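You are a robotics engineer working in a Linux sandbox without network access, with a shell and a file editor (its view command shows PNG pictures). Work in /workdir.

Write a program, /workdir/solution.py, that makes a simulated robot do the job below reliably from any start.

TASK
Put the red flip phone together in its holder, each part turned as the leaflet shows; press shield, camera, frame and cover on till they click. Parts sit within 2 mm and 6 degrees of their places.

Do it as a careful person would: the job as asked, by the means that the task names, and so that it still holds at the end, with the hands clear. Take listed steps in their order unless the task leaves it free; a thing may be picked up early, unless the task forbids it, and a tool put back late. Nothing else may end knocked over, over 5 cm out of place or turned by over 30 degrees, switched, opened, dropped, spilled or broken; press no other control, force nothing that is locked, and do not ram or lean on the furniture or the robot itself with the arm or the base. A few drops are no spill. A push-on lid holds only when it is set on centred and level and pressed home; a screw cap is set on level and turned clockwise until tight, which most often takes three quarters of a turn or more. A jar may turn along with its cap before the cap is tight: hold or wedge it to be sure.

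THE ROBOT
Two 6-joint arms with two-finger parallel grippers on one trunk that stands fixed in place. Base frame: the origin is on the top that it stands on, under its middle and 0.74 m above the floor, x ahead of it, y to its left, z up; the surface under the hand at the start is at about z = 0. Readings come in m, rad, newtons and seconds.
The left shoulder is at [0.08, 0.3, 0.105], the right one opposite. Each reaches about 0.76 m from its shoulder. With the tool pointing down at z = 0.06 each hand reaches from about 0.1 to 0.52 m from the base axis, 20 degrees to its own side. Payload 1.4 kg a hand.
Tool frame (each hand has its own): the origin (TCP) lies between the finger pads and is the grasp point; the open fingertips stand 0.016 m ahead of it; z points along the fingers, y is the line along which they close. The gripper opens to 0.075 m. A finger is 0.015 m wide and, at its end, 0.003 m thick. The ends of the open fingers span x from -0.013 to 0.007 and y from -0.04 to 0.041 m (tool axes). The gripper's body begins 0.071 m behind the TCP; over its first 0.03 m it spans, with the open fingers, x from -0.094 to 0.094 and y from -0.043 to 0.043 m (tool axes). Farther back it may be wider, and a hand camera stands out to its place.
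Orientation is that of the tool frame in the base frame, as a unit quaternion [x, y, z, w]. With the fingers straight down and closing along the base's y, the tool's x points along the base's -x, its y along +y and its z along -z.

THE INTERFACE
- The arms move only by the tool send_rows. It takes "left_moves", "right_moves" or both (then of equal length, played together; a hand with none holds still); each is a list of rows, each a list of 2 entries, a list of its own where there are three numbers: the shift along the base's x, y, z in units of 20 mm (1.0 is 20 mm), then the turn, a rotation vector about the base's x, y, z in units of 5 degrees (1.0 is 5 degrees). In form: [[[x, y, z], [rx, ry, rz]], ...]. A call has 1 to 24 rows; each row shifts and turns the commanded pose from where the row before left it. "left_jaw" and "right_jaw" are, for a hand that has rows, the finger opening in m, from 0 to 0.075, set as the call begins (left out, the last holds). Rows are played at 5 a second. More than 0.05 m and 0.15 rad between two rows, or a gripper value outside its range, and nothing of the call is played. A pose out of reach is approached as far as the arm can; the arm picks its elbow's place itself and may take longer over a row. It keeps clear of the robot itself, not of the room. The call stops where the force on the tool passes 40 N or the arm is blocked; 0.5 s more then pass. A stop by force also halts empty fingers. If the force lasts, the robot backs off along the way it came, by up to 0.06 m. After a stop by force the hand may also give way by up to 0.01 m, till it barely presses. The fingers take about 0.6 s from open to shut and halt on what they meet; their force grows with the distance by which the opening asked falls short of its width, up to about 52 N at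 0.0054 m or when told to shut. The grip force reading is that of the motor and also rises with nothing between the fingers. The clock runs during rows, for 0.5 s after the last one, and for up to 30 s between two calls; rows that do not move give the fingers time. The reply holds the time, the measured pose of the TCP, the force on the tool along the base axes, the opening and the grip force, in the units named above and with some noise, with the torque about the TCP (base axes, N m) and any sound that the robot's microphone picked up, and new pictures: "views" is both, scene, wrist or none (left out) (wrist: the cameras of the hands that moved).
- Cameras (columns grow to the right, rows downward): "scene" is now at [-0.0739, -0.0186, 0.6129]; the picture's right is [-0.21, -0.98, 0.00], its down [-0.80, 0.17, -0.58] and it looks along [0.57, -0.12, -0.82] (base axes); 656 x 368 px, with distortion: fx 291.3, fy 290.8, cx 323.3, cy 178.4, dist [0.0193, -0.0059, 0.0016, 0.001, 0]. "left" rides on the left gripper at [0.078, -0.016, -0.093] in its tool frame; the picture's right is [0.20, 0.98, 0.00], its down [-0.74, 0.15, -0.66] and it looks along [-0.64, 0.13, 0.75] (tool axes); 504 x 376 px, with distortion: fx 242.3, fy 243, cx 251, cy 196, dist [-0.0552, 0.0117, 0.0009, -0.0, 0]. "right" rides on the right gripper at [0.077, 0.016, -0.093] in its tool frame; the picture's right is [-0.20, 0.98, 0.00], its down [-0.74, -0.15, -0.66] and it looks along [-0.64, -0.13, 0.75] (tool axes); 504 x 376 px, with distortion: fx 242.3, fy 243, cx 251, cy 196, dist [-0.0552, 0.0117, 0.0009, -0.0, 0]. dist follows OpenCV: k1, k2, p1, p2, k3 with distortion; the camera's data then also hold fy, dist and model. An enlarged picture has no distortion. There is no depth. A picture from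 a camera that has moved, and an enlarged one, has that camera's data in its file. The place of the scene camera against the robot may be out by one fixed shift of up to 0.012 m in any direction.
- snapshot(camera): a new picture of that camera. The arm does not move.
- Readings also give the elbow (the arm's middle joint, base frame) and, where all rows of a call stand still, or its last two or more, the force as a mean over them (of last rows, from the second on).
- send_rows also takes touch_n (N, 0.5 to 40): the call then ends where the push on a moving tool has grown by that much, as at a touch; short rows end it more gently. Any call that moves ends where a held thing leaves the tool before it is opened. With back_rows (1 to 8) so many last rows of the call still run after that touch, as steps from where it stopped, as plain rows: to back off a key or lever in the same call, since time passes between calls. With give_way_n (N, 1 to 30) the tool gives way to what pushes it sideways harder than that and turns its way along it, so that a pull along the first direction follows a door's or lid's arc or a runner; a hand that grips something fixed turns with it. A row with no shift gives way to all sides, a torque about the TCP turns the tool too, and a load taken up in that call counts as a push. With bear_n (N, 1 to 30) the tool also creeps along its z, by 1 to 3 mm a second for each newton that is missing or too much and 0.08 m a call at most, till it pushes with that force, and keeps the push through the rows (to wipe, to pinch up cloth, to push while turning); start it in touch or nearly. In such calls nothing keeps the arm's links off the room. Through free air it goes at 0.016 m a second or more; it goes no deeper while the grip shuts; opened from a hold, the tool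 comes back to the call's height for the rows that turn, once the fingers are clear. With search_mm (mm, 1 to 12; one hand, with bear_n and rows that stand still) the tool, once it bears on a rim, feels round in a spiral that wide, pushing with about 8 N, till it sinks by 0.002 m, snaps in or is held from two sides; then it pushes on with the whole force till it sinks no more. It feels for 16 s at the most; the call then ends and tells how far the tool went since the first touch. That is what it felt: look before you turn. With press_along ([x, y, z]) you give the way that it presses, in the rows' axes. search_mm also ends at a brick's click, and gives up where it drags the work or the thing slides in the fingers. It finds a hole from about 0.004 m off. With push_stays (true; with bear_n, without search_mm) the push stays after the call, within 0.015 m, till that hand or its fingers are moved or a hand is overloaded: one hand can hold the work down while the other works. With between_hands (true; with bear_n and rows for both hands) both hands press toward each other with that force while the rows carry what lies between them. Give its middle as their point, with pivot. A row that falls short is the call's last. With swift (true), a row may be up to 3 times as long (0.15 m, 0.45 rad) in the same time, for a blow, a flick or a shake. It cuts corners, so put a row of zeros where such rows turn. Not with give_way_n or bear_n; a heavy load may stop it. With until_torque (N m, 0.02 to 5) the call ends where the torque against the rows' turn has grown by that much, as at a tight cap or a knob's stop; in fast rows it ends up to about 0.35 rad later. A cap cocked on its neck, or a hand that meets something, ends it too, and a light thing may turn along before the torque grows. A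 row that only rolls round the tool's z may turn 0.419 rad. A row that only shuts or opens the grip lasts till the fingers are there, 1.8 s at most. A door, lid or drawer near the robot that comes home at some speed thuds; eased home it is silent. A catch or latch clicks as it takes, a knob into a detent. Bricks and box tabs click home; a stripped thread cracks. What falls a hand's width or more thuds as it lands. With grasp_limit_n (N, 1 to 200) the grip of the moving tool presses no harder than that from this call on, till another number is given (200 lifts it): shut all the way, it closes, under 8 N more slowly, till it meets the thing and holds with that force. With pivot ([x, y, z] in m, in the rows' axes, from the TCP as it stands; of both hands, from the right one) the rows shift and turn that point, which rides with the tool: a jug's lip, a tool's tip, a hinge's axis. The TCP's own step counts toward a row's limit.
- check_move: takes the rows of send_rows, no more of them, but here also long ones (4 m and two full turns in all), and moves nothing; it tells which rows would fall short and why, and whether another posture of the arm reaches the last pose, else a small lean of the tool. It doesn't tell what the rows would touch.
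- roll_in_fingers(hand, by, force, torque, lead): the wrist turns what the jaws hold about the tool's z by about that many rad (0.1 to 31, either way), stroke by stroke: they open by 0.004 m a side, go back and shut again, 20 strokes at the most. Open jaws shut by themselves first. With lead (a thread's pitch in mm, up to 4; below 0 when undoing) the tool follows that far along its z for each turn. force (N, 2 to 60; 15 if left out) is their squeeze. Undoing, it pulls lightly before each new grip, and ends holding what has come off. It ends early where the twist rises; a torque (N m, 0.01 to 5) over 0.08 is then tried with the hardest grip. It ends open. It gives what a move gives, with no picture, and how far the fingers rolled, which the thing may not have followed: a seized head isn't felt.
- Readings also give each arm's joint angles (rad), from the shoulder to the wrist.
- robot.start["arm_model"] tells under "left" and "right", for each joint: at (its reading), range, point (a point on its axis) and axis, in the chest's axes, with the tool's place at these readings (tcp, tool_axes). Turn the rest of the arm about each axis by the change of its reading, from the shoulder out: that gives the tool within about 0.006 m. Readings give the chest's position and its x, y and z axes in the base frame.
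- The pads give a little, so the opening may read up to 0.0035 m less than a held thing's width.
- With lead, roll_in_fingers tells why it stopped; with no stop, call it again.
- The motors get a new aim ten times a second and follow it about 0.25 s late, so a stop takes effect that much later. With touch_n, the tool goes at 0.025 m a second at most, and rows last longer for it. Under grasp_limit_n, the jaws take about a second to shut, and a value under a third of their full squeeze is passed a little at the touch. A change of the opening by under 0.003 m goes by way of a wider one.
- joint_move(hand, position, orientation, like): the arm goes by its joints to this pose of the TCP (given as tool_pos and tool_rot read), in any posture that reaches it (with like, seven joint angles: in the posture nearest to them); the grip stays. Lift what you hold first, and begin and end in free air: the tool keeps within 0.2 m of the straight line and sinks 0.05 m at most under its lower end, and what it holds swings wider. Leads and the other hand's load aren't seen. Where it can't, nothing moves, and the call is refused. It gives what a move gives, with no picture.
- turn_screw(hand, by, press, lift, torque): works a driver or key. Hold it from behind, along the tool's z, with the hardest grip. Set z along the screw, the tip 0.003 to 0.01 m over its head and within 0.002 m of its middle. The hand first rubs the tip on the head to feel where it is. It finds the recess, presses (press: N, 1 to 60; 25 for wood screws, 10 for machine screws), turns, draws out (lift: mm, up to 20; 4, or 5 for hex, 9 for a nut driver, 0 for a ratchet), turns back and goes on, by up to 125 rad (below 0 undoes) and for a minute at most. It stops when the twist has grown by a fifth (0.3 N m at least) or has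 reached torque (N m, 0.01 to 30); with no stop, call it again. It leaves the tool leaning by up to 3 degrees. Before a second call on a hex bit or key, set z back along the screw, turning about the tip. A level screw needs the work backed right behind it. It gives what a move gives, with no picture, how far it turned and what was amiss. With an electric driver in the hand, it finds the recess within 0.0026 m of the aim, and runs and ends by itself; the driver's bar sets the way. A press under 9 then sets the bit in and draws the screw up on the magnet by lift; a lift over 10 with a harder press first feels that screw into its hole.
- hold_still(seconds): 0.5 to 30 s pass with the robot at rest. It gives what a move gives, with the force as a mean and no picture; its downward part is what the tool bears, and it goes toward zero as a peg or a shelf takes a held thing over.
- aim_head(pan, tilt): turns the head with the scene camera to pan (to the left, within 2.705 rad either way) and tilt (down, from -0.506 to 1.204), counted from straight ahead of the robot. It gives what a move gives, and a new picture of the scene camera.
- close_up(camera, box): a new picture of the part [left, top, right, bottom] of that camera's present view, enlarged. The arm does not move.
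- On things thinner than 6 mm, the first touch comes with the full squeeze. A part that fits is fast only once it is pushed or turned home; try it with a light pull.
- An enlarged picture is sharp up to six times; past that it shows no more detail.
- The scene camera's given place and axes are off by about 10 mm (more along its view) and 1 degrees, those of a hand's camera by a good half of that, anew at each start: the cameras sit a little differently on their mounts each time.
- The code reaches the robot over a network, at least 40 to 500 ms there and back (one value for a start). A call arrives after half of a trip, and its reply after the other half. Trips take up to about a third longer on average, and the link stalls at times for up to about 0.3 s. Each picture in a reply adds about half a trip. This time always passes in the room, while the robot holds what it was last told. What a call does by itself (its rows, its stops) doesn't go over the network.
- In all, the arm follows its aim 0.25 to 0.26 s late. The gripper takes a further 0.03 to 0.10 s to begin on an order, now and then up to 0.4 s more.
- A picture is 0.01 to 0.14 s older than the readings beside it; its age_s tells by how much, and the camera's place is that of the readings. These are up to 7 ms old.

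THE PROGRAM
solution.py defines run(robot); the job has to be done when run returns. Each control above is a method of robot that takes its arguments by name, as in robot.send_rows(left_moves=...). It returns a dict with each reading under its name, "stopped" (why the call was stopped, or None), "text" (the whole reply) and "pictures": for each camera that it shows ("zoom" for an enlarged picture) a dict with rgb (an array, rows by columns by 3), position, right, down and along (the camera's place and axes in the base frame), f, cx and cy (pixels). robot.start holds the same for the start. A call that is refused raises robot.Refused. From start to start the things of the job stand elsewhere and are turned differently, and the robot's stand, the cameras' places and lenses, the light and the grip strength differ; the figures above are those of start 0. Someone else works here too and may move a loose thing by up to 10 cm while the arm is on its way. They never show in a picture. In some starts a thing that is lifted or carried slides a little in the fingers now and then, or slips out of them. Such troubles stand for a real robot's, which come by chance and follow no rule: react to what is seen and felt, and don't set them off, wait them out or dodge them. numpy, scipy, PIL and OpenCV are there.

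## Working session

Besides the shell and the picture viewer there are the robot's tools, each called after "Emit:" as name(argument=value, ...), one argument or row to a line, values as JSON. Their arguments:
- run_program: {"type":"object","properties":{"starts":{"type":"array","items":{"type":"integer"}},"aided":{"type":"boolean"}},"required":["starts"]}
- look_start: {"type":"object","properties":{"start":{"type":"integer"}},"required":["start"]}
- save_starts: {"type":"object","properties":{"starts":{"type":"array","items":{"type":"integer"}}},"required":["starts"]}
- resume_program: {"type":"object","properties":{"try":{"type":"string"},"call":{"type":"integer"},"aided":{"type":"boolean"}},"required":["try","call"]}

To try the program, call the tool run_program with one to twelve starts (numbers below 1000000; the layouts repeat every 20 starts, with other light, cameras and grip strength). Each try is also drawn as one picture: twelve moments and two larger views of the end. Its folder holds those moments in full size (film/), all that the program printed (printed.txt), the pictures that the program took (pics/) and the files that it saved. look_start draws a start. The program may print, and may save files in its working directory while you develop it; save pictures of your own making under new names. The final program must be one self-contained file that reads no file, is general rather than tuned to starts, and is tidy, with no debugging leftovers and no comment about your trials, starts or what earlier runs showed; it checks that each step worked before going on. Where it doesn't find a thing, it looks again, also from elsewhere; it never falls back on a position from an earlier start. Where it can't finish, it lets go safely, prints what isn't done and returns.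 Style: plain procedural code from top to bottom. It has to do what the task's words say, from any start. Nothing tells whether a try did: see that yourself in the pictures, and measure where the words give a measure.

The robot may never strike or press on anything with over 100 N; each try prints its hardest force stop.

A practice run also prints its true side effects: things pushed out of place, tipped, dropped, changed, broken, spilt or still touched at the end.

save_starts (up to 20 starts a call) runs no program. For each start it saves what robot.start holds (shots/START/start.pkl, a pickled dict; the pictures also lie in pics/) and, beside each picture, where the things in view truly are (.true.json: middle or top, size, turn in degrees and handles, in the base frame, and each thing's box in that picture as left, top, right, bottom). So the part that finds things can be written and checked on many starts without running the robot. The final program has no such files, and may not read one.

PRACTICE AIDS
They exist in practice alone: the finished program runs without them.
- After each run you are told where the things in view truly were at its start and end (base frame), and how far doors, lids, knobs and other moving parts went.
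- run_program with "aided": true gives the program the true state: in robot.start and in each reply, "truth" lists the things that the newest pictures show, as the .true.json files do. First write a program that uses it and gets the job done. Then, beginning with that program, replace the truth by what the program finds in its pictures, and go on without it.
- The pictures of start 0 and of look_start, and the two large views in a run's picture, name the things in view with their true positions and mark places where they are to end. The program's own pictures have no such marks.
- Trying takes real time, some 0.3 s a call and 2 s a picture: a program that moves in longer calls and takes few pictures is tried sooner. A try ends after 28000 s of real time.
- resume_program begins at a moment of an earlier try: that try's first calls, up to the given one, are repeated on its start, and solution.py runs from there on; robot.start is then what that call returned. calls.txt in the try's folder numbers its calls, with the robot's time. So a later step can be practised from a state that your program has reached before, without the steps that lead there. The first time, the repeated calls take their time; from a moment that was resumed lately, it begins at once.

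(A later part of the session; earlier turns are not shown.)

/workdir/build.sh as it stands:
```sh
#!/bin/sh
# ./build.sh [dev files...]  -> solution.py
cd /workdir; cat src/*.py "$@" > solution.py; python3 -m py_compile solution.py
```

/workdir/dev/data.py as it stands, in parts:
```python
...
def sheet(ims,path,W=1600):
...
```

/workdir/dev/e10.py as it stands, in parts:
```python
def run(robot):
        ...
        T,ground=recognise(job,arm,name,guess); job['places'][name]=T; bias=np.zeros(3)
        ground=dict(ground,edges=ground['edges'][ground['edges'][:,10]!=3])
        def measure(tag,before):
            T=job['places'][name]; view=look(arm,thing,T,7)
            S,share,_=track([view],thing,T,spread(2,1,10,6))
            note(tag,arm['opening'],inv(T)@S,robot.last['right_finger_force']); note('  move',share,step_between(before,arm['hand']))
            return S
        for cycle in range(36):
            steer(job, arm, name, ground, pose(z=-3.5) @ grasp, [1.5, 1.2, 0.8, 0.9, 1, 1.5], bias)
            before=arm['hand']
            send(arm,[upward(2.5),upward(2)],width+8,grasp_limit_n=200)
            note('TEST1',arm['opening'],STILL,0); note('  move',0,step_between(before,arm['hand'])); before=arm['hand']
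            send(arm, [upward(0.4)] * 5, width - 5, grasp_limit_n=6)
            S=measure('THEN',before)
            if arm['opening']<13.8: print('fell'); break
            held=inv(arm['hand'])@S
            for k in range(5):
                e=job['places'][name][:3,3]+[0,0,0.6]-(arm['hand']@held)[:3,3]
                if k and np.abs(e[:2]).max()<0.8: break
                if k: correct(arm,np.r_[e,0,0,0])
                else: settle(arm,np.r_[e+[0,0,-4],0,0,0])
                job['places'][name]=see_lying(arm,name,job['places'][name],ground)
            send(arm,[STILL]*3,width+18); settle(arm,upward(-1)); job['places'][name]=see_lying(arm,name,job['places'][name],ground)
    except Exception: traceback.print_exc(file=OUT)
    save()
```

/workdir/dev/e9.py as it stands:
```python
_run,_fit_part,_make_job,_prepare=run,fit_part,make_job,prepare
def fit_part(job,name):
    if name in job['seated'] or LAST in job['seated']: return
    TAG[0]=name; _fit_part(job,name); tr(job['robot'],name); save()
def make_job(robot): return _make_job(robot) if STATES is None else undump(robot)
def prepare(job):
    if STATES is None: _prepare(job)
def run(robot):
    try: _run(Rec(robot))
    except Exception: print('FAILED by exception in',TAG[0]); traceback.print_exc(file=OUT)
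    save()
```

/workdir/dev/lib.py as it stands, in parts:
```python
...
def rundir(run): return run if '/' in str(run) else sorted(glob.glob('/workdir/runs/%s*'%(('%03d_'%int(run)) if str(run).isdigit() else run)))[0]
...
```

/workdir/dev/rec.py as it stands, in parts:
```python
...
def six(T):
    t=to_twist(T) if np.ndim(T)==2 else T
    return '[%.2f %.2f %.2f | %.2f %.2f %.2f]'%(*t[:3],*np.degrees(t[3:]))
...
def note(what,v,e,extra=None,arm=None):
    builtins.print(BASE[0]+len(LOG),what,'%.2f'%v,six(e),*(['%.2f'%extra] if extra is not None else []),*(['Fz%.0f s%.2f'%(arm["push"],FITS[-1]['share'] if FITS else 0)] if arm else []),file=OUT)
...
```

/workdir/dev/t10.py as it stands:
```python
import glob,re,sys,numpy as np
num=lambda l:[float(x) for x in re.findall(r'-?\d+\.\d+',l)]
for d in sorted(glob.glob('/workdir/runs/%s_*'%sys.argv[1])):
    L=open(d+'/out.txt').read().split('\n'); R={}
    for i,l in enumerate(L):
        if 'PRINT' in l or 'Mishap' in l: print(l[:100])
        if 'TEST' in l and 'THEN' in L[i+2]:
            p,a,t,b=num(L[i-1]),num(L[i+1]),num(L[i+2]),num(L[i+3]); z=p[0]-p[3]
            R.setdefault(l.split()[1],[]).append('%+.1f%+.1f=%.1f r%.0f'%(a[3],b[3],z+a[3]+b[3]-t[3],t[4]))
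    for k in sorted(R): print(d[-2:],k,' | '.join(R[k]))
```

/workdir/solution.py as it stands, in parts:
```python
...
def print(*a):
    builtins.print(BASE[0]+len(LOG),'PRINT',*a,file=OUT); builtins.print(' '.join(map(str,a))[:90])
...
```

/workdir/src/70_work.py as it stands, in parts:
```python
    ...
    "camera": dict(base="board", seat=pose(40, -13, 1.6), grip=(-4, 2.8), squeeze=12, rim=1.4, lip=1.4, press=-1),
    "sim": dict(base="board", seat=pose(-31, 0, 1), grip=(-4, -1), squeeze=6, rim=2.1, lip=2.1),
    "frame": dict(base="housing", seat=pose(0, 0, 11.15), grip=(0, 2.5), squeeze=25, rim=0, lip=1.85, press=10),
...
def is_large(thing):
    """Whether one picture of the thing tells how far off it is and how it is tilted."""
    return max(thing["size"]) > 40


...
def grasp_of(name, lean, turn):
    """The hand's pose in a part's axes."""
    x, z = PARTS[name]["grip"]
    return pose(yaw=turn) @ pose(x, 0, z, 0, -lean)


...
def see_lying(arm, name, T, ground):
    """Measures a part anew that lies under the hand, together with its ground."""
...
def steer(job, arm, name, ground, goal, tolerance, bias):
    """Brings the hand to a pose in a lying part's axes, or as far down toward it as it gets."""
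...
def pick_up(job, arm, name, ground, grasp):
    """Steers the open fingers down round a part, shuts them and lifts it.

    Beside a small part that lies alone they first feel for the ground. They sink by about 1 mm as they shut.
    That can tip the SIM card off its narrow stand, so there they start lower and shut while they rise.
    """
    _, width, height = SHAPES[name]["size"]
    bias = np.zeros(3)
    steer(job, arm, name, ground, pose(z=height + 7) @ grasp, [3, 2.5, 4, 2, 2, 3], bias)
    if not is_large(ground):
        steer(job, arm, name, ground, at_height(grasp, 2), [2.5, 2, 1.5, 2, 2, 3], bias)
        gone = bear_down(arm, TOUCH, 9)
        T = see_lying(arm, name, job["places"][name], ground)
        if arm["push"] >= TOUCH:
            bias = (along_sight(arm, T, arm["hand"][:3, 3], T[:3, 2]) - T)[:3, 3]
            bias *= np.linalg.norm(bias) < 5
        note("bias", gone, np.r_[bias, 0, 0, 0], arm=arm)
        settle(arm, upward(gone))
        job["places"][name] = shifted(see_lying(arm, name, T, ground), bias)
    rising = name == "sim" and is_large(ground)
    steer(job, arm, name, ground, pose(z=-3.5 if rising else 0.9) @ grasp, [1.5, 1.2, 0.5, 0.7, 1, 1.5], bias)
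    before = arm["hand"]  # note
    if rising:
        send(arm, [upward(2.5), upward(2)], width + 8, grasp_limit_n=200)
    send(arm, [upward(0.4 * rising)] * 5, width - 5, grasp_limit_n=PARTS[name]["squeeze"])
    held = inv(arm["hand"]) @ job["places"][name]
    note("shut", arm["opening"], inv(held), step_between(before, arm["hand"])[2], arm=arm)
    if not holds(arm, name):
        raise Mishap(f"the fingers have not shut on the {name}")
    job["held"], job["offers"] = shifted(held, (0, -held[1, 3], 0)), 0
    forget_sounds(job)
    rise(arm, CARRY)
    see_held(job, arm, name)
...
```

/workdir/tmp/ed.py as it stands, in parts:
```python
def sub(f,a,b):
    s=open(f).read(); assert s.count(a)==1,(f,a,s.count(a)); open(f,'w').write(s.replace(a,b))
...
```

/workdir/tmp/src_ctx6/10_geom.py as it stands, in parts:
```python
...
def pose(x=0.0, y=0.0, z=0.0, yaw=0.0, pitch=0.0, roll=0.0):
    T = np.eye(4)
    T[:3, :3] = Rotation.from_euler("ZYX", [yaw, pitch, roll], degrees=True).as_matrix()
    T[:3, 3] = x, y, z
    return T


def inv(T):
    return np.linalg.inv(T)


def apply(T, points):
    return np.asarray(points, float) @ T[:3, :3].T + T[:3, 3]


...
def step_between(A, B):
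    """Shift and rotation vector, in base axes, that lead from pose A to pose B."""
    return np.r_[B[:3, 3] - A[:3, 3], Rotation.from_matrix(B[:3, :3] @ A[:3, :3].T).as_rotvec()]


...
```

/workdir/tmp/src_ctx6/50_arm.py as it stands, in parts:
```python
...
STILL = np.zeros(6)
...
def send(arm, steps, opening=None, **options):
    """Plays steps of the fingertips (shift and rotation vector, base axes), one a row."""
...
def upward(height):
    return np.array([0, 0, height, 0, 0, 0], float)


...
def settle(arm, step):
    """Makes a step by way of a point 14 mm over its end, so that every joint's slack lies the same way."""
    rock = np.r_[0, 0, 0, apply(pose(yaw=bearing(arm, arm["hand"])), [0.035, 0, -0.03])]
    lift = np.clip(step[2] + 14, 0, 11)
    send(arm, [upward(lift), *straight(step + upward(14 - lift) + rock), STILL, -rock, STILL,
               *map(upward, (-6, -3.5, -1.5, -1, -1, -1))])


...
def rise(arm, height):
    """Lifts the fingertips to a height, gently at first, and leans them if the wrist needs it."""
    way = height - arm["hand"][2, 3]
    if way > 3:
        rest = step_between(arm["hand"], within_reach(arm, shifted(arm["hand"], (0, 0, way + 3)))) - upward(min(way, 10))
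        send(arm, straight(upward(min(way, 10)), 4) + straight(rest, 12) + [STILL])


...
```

Emit:
run_program(
  starts=[35,30],
)

```text
start 35: the program ran to its end; ended at 56 s after 30 calls; force stops 0; side effects: fp sim is still touched; picture: runs/030_start35/film.png
truly, at the start (base frame, m): flip phone housing middle [0.297, -0.131, 0.007], turned 100.0 degrees; key mat middle [0.365, 0.23, 0.015], turned -101.0 degrees; circuit board middle [0.381, 0.309, 0.015], turned -101.0 degrees; sim card middle [0.466, -0.099, 0.013], turned -89.0 degrees; ringer middle [0.466, -0.149, 0.015], turned -89.0 degrees; flat battery middle [0.466, -0.208, 0.016], turned -89.0 degrees; shield can middle [0.465, -0.006, 0.014], turned -89.0 degrees; camera module middle [0.465, -0.054, 0.016], turned -89.0 degrees; middle frame middle [0.188, 0.012, 0.005], turned -60.0 degrees; battery cover middle [0.397, 0.391, 0.015], turned -101.0 degrees; wide parts rest middle [0.381, 0.309, 0.007], turned -101.0 degrees; narrow parts rest middle [0.466, -0.11, 0.007], turned -89.0 degrees; leaflet middle [0.616, 0.143, 0.133], turned -88.0 degrees; case hood middle [0.41, 0.615, 0.04], turned -90.0 degrees
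truly, at the end (base frame, m): flip phone housing middle [0.297, -0.131, 0.007], turned 100.0 degrees; key mat middle [0.365, 0.23, 0.015], turned -101.0 degrees; circuit board middle [0.381, 0.309, 0.015], turned -101.0 degrees; sim card middle [0.465, -0.1, 0.014], turned -91.0 degrees; ringer middle [0.466, -0.149, 0.015], turned -89.0 degrees; flat battery middle [0.466, -0.208, 0.016], turned -89.0 degrees; shield can middle [0.465, -0.006, 0.014], turned -89.0 degrees; camera module middle [0.465, -0.054, 0.016], turned -89.0 degrees; middle frame middle [0.188, 0.012, 0.005], turned -60.0 degrees; battery cover middle [0.397, 0.391, 0.015], turned -101.0 degrees; narrow parts rest middle [0.466, -0.11, 0.007], turned -89.0 degrees; wide parts rest middle [0.381, 0.309, 0.007], turned -101.0 degrees; leaflet middle [0.616, 0.143, 0.133], turned -88.0 degrees; case hood middle [0.41, 0.615, 0.04], turned -90.0 degrees; usb board middle [0.46, 0.725, 0.02], turned -90.0 degrees
fell

start 30: the program ran to its end; ended at 801 s after 451 calls; force stops 0; side effects: none; picture: runs/030_start30/film.png
truly, at the start (base frame, m): flip phone housing middle [0.192, -0.162, 0.007], turned 34.0 degrees; key mat middle [0.298, 0.168, 0.015], turned -63.0 degrees; circuit board middle [0.262, 0.239, 0.015], turned -63.0 degrees; sim card middle [0.362, -0.153, 0.013], turned -83.0 degrees; ringer middle [0.369, -0.202, 0.015], turned -83.0 degrees; flat battery middle [0.376, -0.261, 0.016], turned -83.0 degrees; shield can middle [0.351, -0.061, 0.014], turned -83.0 degrees; middle frame middle [0.393, -0.355, 0.005], turned 112.0 degrees; battery cover middle [0.223, 0.314, 0.015], turned -63.0 degrees; narrow parts rest middle [0.364, -0.164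, 0.007], turned -83.0 degrees; wide parts rest middle [0.262, 0.239, 0.007], turned -63.0 degrees; case hood middle [0.31, 0.565, 0.04], turned -90.0 degrees; leaflet middle [0.529, 0.03, 0.133], turned -90.0 degrees; usb board middle [0.36, 0.675, 0.02], turned -90.0 degrees; board rest middle [0.36, 0.675, 0.007], turned -90.0 degrees; contact plate middle [0.25, 0.685, 0.007], turned -90.0 degrees
truly, at the end (base frame, m): flip phone housing middle [0.192, -0.162, 0.007], turned 34.0 degrees; key mat middle [0.298, 0.168, 0.015], turned -63.0 degrees; circuit board middle [0.262, 0.239, 0.015], turned -63.0 degrees; sim card middle [0.362, -0.157, 0.012], turned -83.0 degrees; ringer middle [0.369, -0.202, 0.015], turned -83.0 degrees; flat battery middle [0.376, -0.26, 0.016], turned -83.0 degrees; shield can middle [0.35, -0.06, 0.014], turned -83.0 degrees; camera module middle [0.356, -0.108, 0.016], turned -83.0 degrees; middle frame middle [0.393, -0.355, 0.005], turned 112.0 degrees; battery cover middle [0.223, 0.314, 0.015], turned -63.0 degrees; narrow parts rest middle [0.364, -0.163, 0.007], turned -83.0 degrees; wide parts rest middle [0.262, 0.239, 0.007], turned -63.0 degrees; case hood middle [0.31, 0.565, 0.04], turned -90.0 degrees; leaflet middle [0.529, 0.03, 0.133], turned -90.0 degrees
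fell
```

```bash
cd /workdir && python3 dev/t10.py 030; for s in 35 30; do grep THEN runs/030_start$s/out.txt | awk '{printf "%s,%s ",$4,$5}' | sed -E 's/([0-9]\.[0-9])[0-9]/\1/g; s/\[//g'; echo; done
```

```text
451 PRINT fell
30 TEST1 +2.1+0.5=-2.2 r-0 | +0.7+3.6=-2.4 r-6 | +0.9+2.8=-2.3 r-0 | +2.6+1.6=-0.9 r-0 | -0.0+3.5=-1.2 r3 | +1.9+1.6=-1.6 r4 | +1.1+3.1=-3.1 r-0 | +1.3+1.6=-3.3 r10 | +1.9+0.5=-2.4 r-8 | +2.3+1.4=-2.4 r-1 | +1.8+1.5=-1.8 r3 | +0.4+3.0=-3.2 r-5 | +1.4+2.2=-2.4 r8 | +2.4+0.7=-1.6 r-1 | +1.5+2.9=-2.3 r0 | +1.9+2.4=-2.2 r-1 | +0.2+3.4=-2.6 r-2 | -0.1+2.5=-1.9 r-3 | +2.1+1.5=-2.8 r1 | +1.9+0.6=-2.4 r0 | +2.1+2.2=-3.9 r-9 | +2.0+1.4=-1.7 r2 | +0.4+2.9=-1.9 r6 | -0.4+3.9=-4.2 r5 | +0.5+2.6=-2.8 r-0 | +2.2+2.0=-1.9 r-5 | +0.9+2.9=-1.4 r-3 | +2.2+0.7=-1.9 r-1 | +0.2+3.1=-3.5 r-6 | +1.3+2.1=-2.9 r6 | -0.3+4.0=-2.7 r-4 | +1.7+1.9=-0.2 r6
30 PRINT fell
35 TEST1 +4.1+1.2=0.1 r14
0.2,-0.8 
-0.1,0.3 0.5,-0.1 0.1,0.0 -0.5,0.5 -1.2,0.3 0.3,-0.0 0.7,-0.0 -1.2,0.4 -0.2,-0.5 -0.6,-0.1 0.1,0.4 0.1,-0.2 -1.3,-0.0 -0.6,-0.3 0.3,-0.2 0.1,-0.1 -1.1,-0.3 -0.3,-0.6 -0.5,0.4 0.1,-0.6 -0.0,0.0 -0.1,-0.3 -1.0,0.3 2.3,-0.0 -1.5,-0.5 -0.0,0.4 -1.4,-0.2 -6.7,0.7 -1.2,0.1 -0.8,0.0 0.0,-0.4 9.1,2.1 
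```

```bash
cd /workdir; grep PRINT runs/024_start35/out.txt | head -2; tail -n 6 runs/030_start35/out.txt; tail -n 6 runs/030_start30/out.txt; grep THEN runs/030_start30/out.txt | awk '{printf "%s/%s/%s ",$3,$8,$11}' | sed -E 's/([0-9]\.[0-9])[0-9]/\1/g'; cd dev; python3 - <<'E'
from lib import *
ims=[]
for run in ('030_start35','030_start30'):
    fs=sorted(glob.glob(rundir(run)+'/pics/*zoom.png'),key=lambda f:int(os.path.basename(f).split('_')[0]))
    for f in fs[-2:]:
        im=cv2.imread(f)[:,:,::-1]; ims.append(cv2.resize(im,None,fx=260/im.shape[0],fy=260/im.shape[0],interpolation=cv2.INTER_AREA))
sheet(ims,'/workdir/tmp/a.png',1500)
E
```

```text
24 PRINT the right camera does not find its fingertips
47 PRINT the right camera does not find its fingertips
27 pick -4.50 [-0.23 -0.12 0.03 | 0.12 -0.18 0.25] Fz1 s0.98
28 TEST1 23.20 [0.00 0.00 0.00 | 0.00 0.00 0.00] 0.00
28   move 0.00 [3.09 1.13 4.10 | 0.12 -0.68 0.13]
30 THEN 10.30 [0.23 -0.80 0.62 | 13.76 -0.83 -1.16] 1.10
30   move 0.90 [-0.40 0.20 1.20 | -0.01 0.00 0.11]
30 PRINT fell
448 pick -4.50 [-0.51 -0.12 -0.68 | -0.06 0.03 -0.02] Fz2 s0.98
449 TEST1 23.50 [0.00 0.00 0.00 | 0.00 0.00 0.00] 0.00
449   move 0.00 [1.33 0.20 1.70 | 0.01 -0.11 -0.00]
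451 THEN 9.90 [9.10 2.16 -0.03 | 5.52 4.03 -2.59] 0.20
451   move 0.31 [0.70 0.10 1.90 | 0.00 0.00 0.00]
451 PRINT fell
14.6/-0.1/7.5 14.6/-5.5/5.8 14.6/-0.0/6.1 14.4/-0.4/10.2 14.6/2.8/6.4 14.6/3.6/5.7 14.7/-0.3/4.6 14.6/9.7/4.3 14.2/-7.5/5.5 14.4/-0.7/9.6 14.6/3.3/7.0 14.6/-5.2/5.9 14.4/7.6/4.6 14.6/-0.8/6.5 14.4/0.3/9.7 14.6/-1.2/6.0 14.4/-1.8/10.1 14.6/-2.5/7.2 14.6/0.6/7.4 14.6/0.0/7.2 14.1/-8.8/7.0 14.6/1.6/7.7 14.2/5.7/6.9 14.4/5.2/5.5 14.6/-0.4/7.5 14.4/-5.3/4.8 14.2/-2.9/10.3 14.6/-1.1/6.6 14.2/-5.6/8.2 14.2/5.5/6.6 14.6/-3.7/7.1 9.9/5.5/0.2 
```

View /workdir/tmp/a.png

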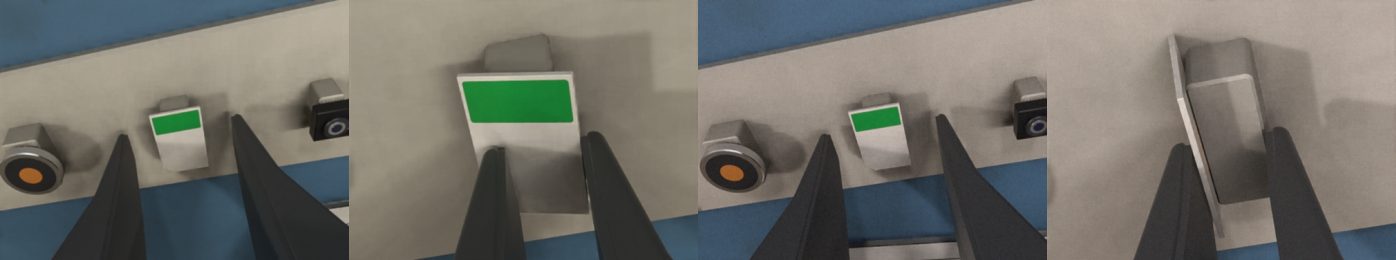

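```bash
cd /workdir && cat > dev/e11.py <<'E'
def run(robot):
    for aim,limit in ((14.3,200),(14.3,6),(10,6),(0,6),(14.3,2),(0,2),(10,10)):
        out=[]
        for n in (1,2,3,5,8,12):
            a=robot.send_rows(right_moves=[[[0,0,0],[0,0,0]]]*3,right_jaw=0.033,grasp_limit_n=200)
            r=robot.send_rows(right_moves=[[[0,0,0.005*(-1)**k],[0,0,0]] for k in range(n)],right_jaw=aim/1000,grasp_limit_n=limit)
            out.append('%.1fs %.1f/%.1f%s'%(r['clock']-a['clock'],1000*r['right_grip_width'],r['right_finger_force'],'!' if r['stopped'] else ''))
        print(aim,limit,' | '.join(out))
E
cp dev/e11.py solution.py
```

```text
(no output)
```

Emit:
run_program(
  starts=[30],
)

```text
start 30: the program ran to its end; ended at 204 s after 84 calls; force stops 0; side effects: none; picture: runs/031_start30/film.png
truly, at the start (base frame, m): flip phone housing middle [0.192, -0.162, 0.007], turned 34.0 degrees; key mat middle [0.298, 0.168, 0.015], turned -63.0 degrees; circuit board middle [0.262, 0.239, 0.015], turned -63.0 degrees; sim card middle [0.362, -0.153, 0.013], turned -83.0 degrees; ringer middle [0.369, -0.202, 0.015], turned -83.0 degrees; flat battery middle [0.376, -0.261, 0.016], turned -83.0 degrees; shield can middle [0.351, -0.061, 0.014], turned -83.0 degrees; middle frame middle [0.393, -0.355, 0.005], turned 112.0 degrees; battery cover middle [0.223, 0.314, 0.015], turned -63.0 degrees; narrow parts rest middle [0.364, -0.164, 0.007], turned -83.0 degrees; wide parts rest middle [0.262, 0.239, 0.007], turned -63.0 degrees; case hood middle [0.31, 0.565, 0.04], turned -90.0 degrees; leaflet middle [0.529, 0.03, 0.133], turned -90.0 degrees; usb board middle [0.36, 0.675, 0.02], turned -90.0 degrees; board rest middle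 [0.36, 0.675, 0.007], turned -90.0 degrees; contact plate middle [0.25, 0.685, 0.007], turned -90.0 degrees
truly, at the end (base frame, m): flip phone housing middle [0.192, -0.162, 0.007], turned 34.0 degrees; key mat middle [0.298, 0.168, 0.015], turned -63.0 degrees; circuit board middle [0.262, 0.239, 0.015], turned -63.0 degrees; sim card middle [0.362, -0.153, 0.013], turned -83.0 degrees; ringer middle [0.369, -0.202, 0.015], turned -83.0 degrees; flat battery middle [0.376, -0.261, 0.016], turned -83.0 degrees; shield can middle [0.351, -0.061, 0.014], turned -83.0 degrees; middle frame middle [0.393, -0.355, 0.005], turned 112.0 degrees; battery cover middle [0.223, 0.314, 0.015], turned -63.0 degrees; narrow parts rest middle [0.364, -0.164, 0.007], turned -83.0 degrees; wide parts rest middle [0.262, 0.239, 0.007], turned -63.0 degrees; case hood middle [0.31, 0.565, 0.04], turned -90.0 degrees; leaflet middle [0.529, 0.03, 0.133], turned -90.0 degrees; usb board middle [0.36, 0.675, 0.02], turned -90.0 degrees; board rest middle [0.36, 0.675, 0.007], turned -90.0 degrees; contact plate middle [0.25, 0.685, 0.007], turned -90.0 degrees
14.3 200 1.3s 14.1/0.1 | 1.5s 14.1/0.0 | 1.6s 14.1/0.2 | 2.0s 14.1/0.1 | 2.7s 14.1/0.0 | 3.4s 14.1/0.0
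14.3 6 2.1s 14.1/0.0 | 2.2s 15.0/0.0 | 2.4s 15.0/0.1 | 3.6s 15.4/0.1 | 3.5s 14.4/0.0 | 4.2s 14.4/0.1
10 6 2.9s 11.4/0.0 | 3.2s 11.4/0.1 | 3.3s 11.0/0.1 | 3.7s 9.6/0.2 | 3.6s 10.6/0.1 | 4.5s 10.6/0.0
0 6 3.3s 0.0/20.6 | 3.0s 0.0/9.6 | 3.2s 0.0/10.5 | 3.7s 0.0/10.4 | 4.2s 0.0/10.7 | 5.1s 0.0/11.0
14.3 2 2.0s 14.1/0.2 | 2.3s 14.1/0.2 | 2.5s 14.1/0.0 | 2.9s 14.1/0.0 | 4.0s 14.1/0.0 | 4.3s 14.1/0.1
0 2 2.7s 0.2/0.0 | 3.1s 0.0/8.8 | 3.3s 0.0/11.1 | 3.6s 0.0/10.9 | 4.2s 0.0/10.8 | 5.1s 0.0/11.2
10 10 2.5s 15.0/0.1 | 2.5s 10.7/0.2 | 3.1s 11.7/0.0 | 4.0s 11.4/0.0 | 3.6s 8.8/0.0 | 4.4s 10.6/0.1
```

```bash
cd /workdir && python3 - <<'E'
s=open('dev/e10.py').read()
a=s.index("            steer(job"); b=s.index("            S=measure('THEN'")
s=s[:a]+"""            v=cycle%3
            steer(job, arm, name, ground, (pose(z=-4.5) @ grasp,pose(z=0) @ grasp,pose(z=-2) @ grasp_of(name,28,0))[v], [1.5, 1.2, 0.8, 0.9, 1, 1.5], bias)
            before=arm['hand']
            note('TEST%d'%v,arm['opening'],STILL,0); note('  move',0,step_between(before,arm['hand'])); before=arm['hand']
            send(arm, [STILL] * 5, width - 5, grasp_limit_n=1.5 if v==1 else 6)
"""+s[b:]
s=s.replace("settle(arm,upward(-1))","settle(arm,upward(3))")
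open('dev/e10.py','w').write(s)
E
./build.sh dev/rec.py dev/e10.py
```

```text
(no output)
```

Emit:
run_program(
  starts=[48,30],
)

```text
start 48: the program ran to its end; ended at 703 s after 423 calls; force stops 0; side effects: fp sim is still touched; picture: runs/032_start48/film.png
truly, at the start (base frame, m): flip phone housing middle [0.224, -0.007, 0.007], turned -28.0 degrees; key mat middle [0.226, 0.202, 0.015], turned -123.0 degrees; circuit board middle [0.269, 0.269, 0.015], turned -123.0 degrees; sim card middle [0.409, -0.127, 0.013], turned -110.0 degrees; ringer middle [0.392, -0.173, 0.015], turned -110.0 degrees; flat battery middle [0.372, -0.229, 0.016], turned -110.0 degrees; shield can middle [0.441, -0.039, 0.014], turned -110.0 degrees; camera module middle [0.424, -0.084, 0.016], turned -110.0 degrees; middle frame middle [0.258, -0.23, 0.005], turned 63.0 degrees; battery cover middle [0.315, 0.34, 0.015], turned -123.0 degrees; wide parts rest middle [0.269, 0.269, 0.007], turned -123.0 degrees; narrow parts rest middle [0.405, -0.137, 0.007], turned -110.0 degrees; leaflet middle [0.615, 0.11, 0.133], turned -89.0 degrees; case hood middle [0.41, 0.615, 0.04], turned -90.0 degrees; usb board middle [0.46, 0.725, 0.02], turned -90.0 degrees
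truly, at the end (base frame, m): flip phone housing middle [0.224, -0.007, 0.007], turned -28.0 degrees; key mat middle [0.226, 0.202, 0.015], turned -123.0 degrees; circuit board middle [0.269, 0.269, 0.015], turned -123.0 degrees; sim card middle [0.411, -0.122, 0.02], turned 60.0 degrees; ringer middle [0.396, -0.169, 0.015], turned -110.0 degrees; flat battery middle [0.375, -0.224, 0.016], turned -110.0 degrees; shield can middle [0.445, -0.034, 0.014], turned -110.0 degrees; camera module middle [0.429, -0.079, 0.016], turned -110.0 degrees; middle frame middle [0.258, -0.23, 0.005], turned 63.0 degrees; battery cover middle [0.315, 0.34, 0.015], turned -123.0 degrees; narrow parts rest middle [0.409, -0.133, 0.007], turned -110.0 degrees; wide parts rest middle [0.269, 0.269, 0.007], turned -123.0 degrees; case hood middle [0.41, 0.615, 0.04], turned -90.0 degrees; leaflet middle [0.615, 0.11, 0.133], turned -89.0 degrees; board rest middle [0.46, 0.725, 0.007], turned -90.0 degrees
fell

start 30: the program ran to its end; ended at 1039 s after 554 calls; force stops 0; side effects: none; picture: runs/032_start30/film.png
truly, at the start (base frame, m): flip phone housing middle [0.192, -0.162, 0.007], turned 34.0 degrees; key mat middle [0.298, 0.168, 0.015], turned -63.0 degrees; circuit board middle [0.262, 0.239, 0.015], turned -63.0 degrees; sim card middle [0.362, -0.153, 0.013], turned -83.0 degrees; ringer middle [0.369, -0.202, 0.015], turned -83.0 degrees; flat battery middle [0.376, -0.261, 0.016], turned -83.0 degrees; shield can middle [0.351, -0.061, 0.014], turned -83.0 degrees; middle frame middle [0.393, -0.355, 0.005], turned 112.0 degrees; battery cover middle [0.223, 0.314, 0.015], turned -63.0 degrees; narrow parts rest middle [0.364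, -0.164, 0.007], turned -83.0 degrees; wide parts rest middle [0.262, 0.239, 0.007], turned -63.0 degrees; case hood middle [0.31, 0.565, 0.04], turned -90.0 degrees; leaflet middle [0.529, 0.03, 0.133], turned -90.0 degrees; usb board middle [0.36, 0.675, 0.02], turned -90.0 degrees; board rest middle [0.36, 0.675, 0.007], turned -90.0 degrees; contact plate middle [0.25, 0.685, 0.007], turned -90.0 degrees
truly, at the end (base frame, m): flip phone housing middle [0.192, -0.162, 0.007], turned 34.0 degrees; key mat middle [0.298, 0.168, 0.015], turned -63.0 degrees; circuit board middle [0.262, 0.239, 0.015], turned -63.0 degrees; sim card middle [0.363, -0.151, 0.013], turned -83.0 degrees; ringer middle [0.369, -0.201, 0.015], turned -83.0 degrees; flat battery middle [0.377, -0.259, 0.016], turned -83.0 degrees; shield can middle [0.352, -0.059, 0.014], turned -83.0 degrees; camera module middle [0.358, -0.107, 0.016], turned -83.0 degrees; middle frame middle [0.393, -0.355, 0.005], turned 112.0 degrees; battery cover middle [0.223, 0.314, 0.015], turned -63.0 degrees; narrow parts rest middle [0.365, -0.162, 0.007], turned -83.0 degrees; wide parts rest middle [0.262, 0.239, 0.007], turned -63.0 degrees; case hood middle [0.31, 0.565, 0.04], turned -90.0 degrees; leaflet middle [0.529, 0.03, 0.133], turned -90.0 degrees
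```

```bash
cd /workdir && sed -i "s/'%+.1f%+.1f=%.1f r%.0f'%(a\[3\],b\[3\],z+a\[3\]+b\[3\]-t\[3\],t\[4\])/'%.1f r%.0f w%.1f F%.0f'%(z+a[3]+b[3]-t[3],t[4],t[0],t[7])/" dev/t10.py; python3 dev/t10.py 032
```

```text
30 TEST0 -7.0 r-5 w14.7 F8 | -7.5 r-4 w14.6 F8 | -6.4 r-2 w14.7 F6 | -7.3 r-4 w14.6 F6 | -6.6 r-1 w14.7 F6 | -7.0 r-3 w14.7 F7 | -6.8 r-8 w14.6 F5 | -7.5 r-1 w14.7 F6 | -6.9 r0 w14.7 F6 | -7.6 r5 w14.4 F9 | -7.3 r-6 w14.6 F5 | -6.3 r1 w14.7 F6
30 TEST1 -4.6 r0 w14.7 F6 | -3.6 r1 w14.6 F6 | -2.9 r-2 w14.6 F5 | -3.5 r3 w14.6 F5 | -4.7 r-0 w14.7 F6 | -4.9 r3 w14.7 F4 | -2.2 r-5 w14.6 F5 | -2.9 r1 w14.6 F5 | -3.3 r-3 w14.6 F5 | -4.3 r-10 w14.6 F4 | -4.3 r-3 w14.7 F6 | -2.3 r-2 w14.6 F6
30 TEST2 -3.9 r-7 w14.2 F7 | -4.5 r4 w14.6 F6 | -5.4 r3 w14.6 F6 | -3.6 r-2 w14.6 F6 | -4.4 r-4 w14.6 F5 | -4.1 r-1 w14.6 F6 | -3.7 r0 w14.6 F6 | -3.5 r2 w14.6 F6 | -2.9 r1 w14.6 F6 | -4.0 r-3 w14.6 F5 | -3.9 r-0 w14.6 F5 | -3.9 r-4 w14.6 F5
423 PRINT fell
48 TEST0 -6.2 r0 w14.5 F7 | -7.6 r1 w14.9 F6 | -7.4 r-9 w14.5 F7 | -7.0 r-3 w14.5 F10 | -7.5 r11 w14.5 F5 | -6.0 r2 w14.9 F4 | -7.6 r-7 w14.5 F7 | -5.1 r-0 w14.5 F7 | -9.0 r0 w14.9 F6
48 TEST1 -3.1 r-1 w14.5 F5 | -5.2 r0 w14.9 F6 | -3.6 r-4 w14.9 F2 | -3.4 r3 w14.5 F6 | -4.0 r1 w14.5 F6 | -5.1 r-12 w14.5 F4 | -3.4 r-3 w14.5 F5 | -3.2 r-3 w14.5 F6 | -3.0 r2 w14.5 F6
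48 TEST2 -4.4 r-5 w14.5 F7 | -4.3 r-0 w14.5 F9 | -4.0 r-5 w14.5 F4 | -4.2 r-0 w14.5 F7 | -4.8 r-5 w14.2 F7 | -5.3 r-12 w14.2 F7 | -3.9 r3 w14.5 F5 | -4.4 r-0 w14.5 F7 | -3.3 r-1 w10.6 F0
```

```bash
cd /workdir && python3 - <<'E'
s=open('dev/e10.py').read()
a=s.index("            v=cycle%3"); b=s.index("            held=inv")
s=s[:a]+"""            v=0
            steer(job, arm, name, ground, pose(y=1.8*(cycle>0),z=0.6) @ grasp, [1.5, 1.2, 0.8, 0.9, 1, 1.5], bias)
            before=arm['hand']
            try: send(arm, [STILL] * 5, width - 2, grasp_limit_n=2)
            except Mishap as e: print('stop',arm['opening'])
            note('TEST%d'%v,arm['opening'],STILL,0); note('  move',0,STILL)
            S=measure('THEN',before)
            if not 14<arm['opening']<16:
                send(arm,[STILL]*3,width+18); settle(arm,upward(3)); job['places'][name]=see_lying(arm,name,job['places'][name],ground)
                S=measure('AFTER',before); print('after',FITS[-1]['share'],six(inv(job['places'][name])@S))
                if FITS[-1]['share']<0.6: break
                continue
            send(arm, [STILL] * 2, width - 5, grasp_limit_n=6); S=measure('SECOND',before)
"""+s[b:]
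s=s.replace("e=job['places'][name][:3,3]+[0,0,0.6]","e=apply(job['places'][name],[0,1.8,0.6])")
open('dev/e10.py','w').write(s)
E
./build.sh dev/rec.py dev/e10.py
```

```text
(no output)
```

Emit:
run_program(
  starts=[48,30],
)

```text
start 48: the program ran to its end; ended at 459 s after 307 calls; force stops 0; side effects: none; picture: runs/033_start48/film.png
truly, at the start (base frame, m): flip phone housing middle [0.224, -0.007, 0.007], turned -28.0 degrees; key mat middle [0.226, 0.202, 0.015], turned -123.0 degrees; circuit board middle [0.269, 0.269, 0.015], turned -123.0 degrees; sim card middle [0.409, -0.127, 0.013], turned -110.0 degrees; ringer middle [0.392, -0.173, 0.015], turned -110.0 degrees; flat battery middle [0.372, -0.229, 0.016], turned -110.0 degrees; shield can middle [0.441, -0.039, 0.014], turned -110.0 degrees; camera module middle [0.424, -0.084, 0.016], turned -110.0 degrees; middle frame middle [0.258, -0.23, 0.005], turned 63.0 degrees; battery cover middle [0.315, 0.34, 0.015], turned -123.0 degrees; wide parts rest middle [0.269, 0.269, 0.007], turned -123.0 degrees; narrow parts rest middle [0.405, -0.137, 0.007], turned -110.0 degrees; leaflet middle [0.615, 0.11, 0.133], turned -89.0 degrees; case hood middle [0.41, 0.615, 0.04], turned -90.0 degrees; usb board middle [0.46, 0.725, 0.02], turned -90.0 degrees
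truly, at the end (base frame, m): flip phone housing middle [0.224, -0.007, 0.007], turned -28.0 degrees; key mat middle [0.226, 0.202, 0.015], turned -123.0 degrees; circuit board middle [0.269, 0.269, 0.015], turned -123.0 degrees; sim card middle [0.42, -0.108, 0.01], turned -111.0 degrees; ringer middle [0.399, -0.161, 0.015], turned -110.0 degrees; flat battery middle [0.379, -0.216, 0.016], turned -110.0 degrees; shield can middle [0.45, -0.027, 0.014], turned -110.0 degrees; camera module middle [0.433, -0.072, 0.016], turned -110.0 degrees; middle frame middle [0.258, -0.23, 0.005], turned 63.0 degrees; battery cover middle [0.315, 0.34, 0.015], turned -123.0 degrees; narrow parts rest middle [0.413, -0.125, 0.007], turned -110.0 degrees; wide parts rest middle [0.269, 0.269, 0.007], turned -123.0 degrees; leaflet middle [0.615, 0.11, 0.133], turned -89.0 degrees; case hood middle [0.41, 0.615, 0.04], turned -90.0 degrees; board rest middle [0.46, 0.725, 0.007], turned -90.0 degrees

start 30: the program ran to its end; ended at 280 s after 167 calls; force stops 0; side effects: none; picture: runs/033_start30/film.png
truly, at the start (base frame, m): flip phone housing middle [0.192, -0.162, 0.007], turned 34.0 degrees; key mat middle [0.298, 0.168, 0.015], turned -63.0 degrees; circuit board middle [0.262, 0.239, 0.015], turned -63.0 degrees; sim card middle [0.362, -0.153, 0.013], turned -83.0 degrees; ringer middle [0.369, -0.202, 0.015], turned -83.0 degrees; flat battery middle [0.376, -0.261, 0.016], turned -83.0 degrees; shield can middle [0.351, -0.061, 0.014], turned -83.0 degrees; middle frame middle [0.393, -0.355, 0.005], turned 112.0 degrees; battery cover middle [0.223, 0.314, 0.015], turned -63.0 degrees; narrow parts rest middle [0.364, -0.164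, 0.007], turned -83.0 degrees; wide parts rest middle [0.262, 0.239, 0.007], turned -63.0 degrees; case hood middle [0.31, 0.565, 0.04], turned -90.0 degrees; leaflet middle [0.529, 0.03, 0.133], turned -90.0 degrees; usb board middle [0.36, 0.675, 0.02], turned -90.0 degrees; board rest middle [0.36, 0.675, 0.007], turned -90.0 degrees; contact plate middle [0.25, 0.685, 0.007], turned -90.0 degrees
truly, at the end (base frame, m): flip phone housing middle [0.192, -0.162, 0.007], turned 34.0 degrees; key mat middle [0.298, 0.168, 0.015], turned -63.0 degrees; circuit board middle [0.262, 0.239, 0.015], turned -63.0 degrees; sim card middle [0.36, -0.145, 0.01], turned -83.0 degrees; ringer middle [0.369, -0.202, 0.015], turned -83.0 degrees; flat battery middle [0.376, -0.26, 0.016], turned -83.0 degrees; shield can middle [0.351, -0.06, 0.014], turned -83.0 degrees; camera module middle [0.357, -0.107, 0.016], turned -83.0 degrees; middle frame middle [0.393, -0.355, 0.005], turned 112.0 degrees; battery cover middle [0.223, 0.314, 0.015], turned -63.0 degrees; narrow parts rest middle [0.364, -0.163, 0.007], turned -83.0 degrees; wide parts rest middle [0.262, 0.239, 0.007], turned -63.0 degrees; case hood middle [0.31, 0.565, 0.04], turned -90.0 degrees; leaflet middle [0.529, 0.03, 0.133], turned -90.0 degrees
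after 0.45864661654135336 [3.59 10.24 4.36 | 0.31 2.83 0.56]
```

```bash
cd /workdir && for s in 48 30; do grep -E "THEN|SECOND|PRINT|Mishap" runs/033_start$s/out.txt | awk '/THEN/{printf " | w%s F%s y%s r%s",$3,$11,$5,$8;next} /SECOND/{printf " >%s",$8;next} {printf "\n%s\n",$0}' | sed -E 's/([0-9]\.[0-9])[0-9]+/\1/g'; echo; done
```

```text
 | w14.9 F2.1 y-1.1 r-6.1 >-5.8 | w14.9 F1.6 y2.1 r-6.4 >-7.4 | w14.5 F6.1 y1.9 r-0.0 >-0.5 | w14.5 F4.9 y0.9 r-5.9 >-5.9 | w14.5 F5.2 y0.4 r-4.7 >-3.2 | w14.9 F5.9 y1.5 r-1.3 >-1.2 | w14.5 F4.6 y1.2 r-4.7 >-3.9 | w14.5 F6.5 y0.2 r-2.9 >-2.8 | w14.9 F1.3 y2.5 r-3.0 >-2.6 | w14.5 F5.7 y1.7 r0.6 >0.6 | w14.5 F6.6 y1.1 r-0.5 >-0.5 | w14.5 F4.8 y1.3 r-3.1 >-3.1 | w14.5 F5.5 y2.3 r0.6 >0.7 | w14.5 F5.2 y1.4 r-3.3 >-3.3 | w14.5 F5.6 y1.2 r-3.3 >-3.4 | w14.5 F5.3 y2.7 r0.8 >0.8 | w14.9 F0.9 y1.9 r0.5 >1.0 | w14.5 F4.8 y1.6 r-1.5 >-1.5 | w14.5 F5.3 y2.0 r0.5 >0.5 | w14.5 F4.2 y0.8 r-7.2 >-7.2
    raise Mishap(reply["stopped"])

<run_path>.Mishap: stopped in row 3 (right hand): the held thing left the tool; the commanded pose is now the measured one

 | w14.7 F3.7 y-0.0 r4.8 >5.7 | w14.6 F6.1 y0.8 r-2.3 >-2.2 | w14.6 F6.2 y1.3 r-2.5 >-2.5 | w14.6 F5.4 y2.5 r0.3 >0.3 | w14.4 F4.5 y1.3 r-6.1 >-5.9 | w14.6 F5.2 y1.4 r-5.6 >-4.5 | w14.6 F5.2 y2.4 r-4.9 >-3.8 | w14.6 F5.3 y1.5 r-2.0 >-2.0 | w14.7 F6.1 y1.2 r-3.9 >-3.8 | w14.4 F4.2 y1.5 r-5.2 >-5.2 | w14.6 F5.4 y1.9 r3.9 >3.4 | w13.6 F0.0 y2.3 r-4.3
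167 PRINT after 0.4 [3.5 10.2 4.3 | 0.3 2.8 0.5]
```

```bash
cd /workdir && python3 - <<'E'
import sys; sys.path.insert(0,'tmp')
from ed import *
W='src/70_work.py'
sub(W,'''    That can tip the SIM card off its narrow stand, so there they start lower and shut while they rise.
''','')
sub(W,'''    rising = name == "sim" and is_large(ground)
    steer(job, arm, name, ground, pose(z=-3.5 if rising else 0.9) @ grasp, [1.5, 1.2, 0.5, 0.7, 1, 1.5], bias)
    before = arm["hand"]  # note
    if rising:
        send(arm, [upward(2.5), upward(2)], width + 8, grasp_limit_n=200)
    send(arm, [upward(0.4 * rising)] * 5, width - 5,''','''    steer(job, arm, name, ground, pose(z=0.9) @ grasp, [1.5, 0.7 if name == "sim" else 1.2, 0.5, 0.7, 1, 1.5], bias)
    before = arm["hand"]  # note
    send(arm, [STILL] * 5, width - 5,''')
sub(W,'grip=(-4, -1), squeeze=6','grip=(-4, -1.4), squeeze=5')
E
./build.sh dev/rec.py dev/e9.py; cat dev/summ.py
```

```text
import sys,glob,re
for d in sorted(glob.glob('/workdir/runs/%s_*'%sys.argv[1]),key=lambda d:int(d.split('start')[-1])):
    o=[];c=dict(set=0,pushed=0,nudge=0,press=0,shut=0,pick=0);last=0
    for l in open(d+'/out.txt'):
        w=l.split()
        if len(w)>1 and w[1] in c: c[w[1]]+=1
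        if '== done' in l or 'FAILED' in l:
            o.append('%s%s %d/%d%s'%('!' if 'FAIL' in l else '',w[3][:3],c['pick'],c['set'],'g'*(c['shut']-1)+'p'*c['pushed']+'N'*c['nudge']+'P'*c['press'])); c=dict.fromkeys(c,0); last=w[0]
            if 'wall' in w: wall=w[w.index('wall')+1]
    print(d.split('start')[-1],' '.join(o),last,wall+'s')
```

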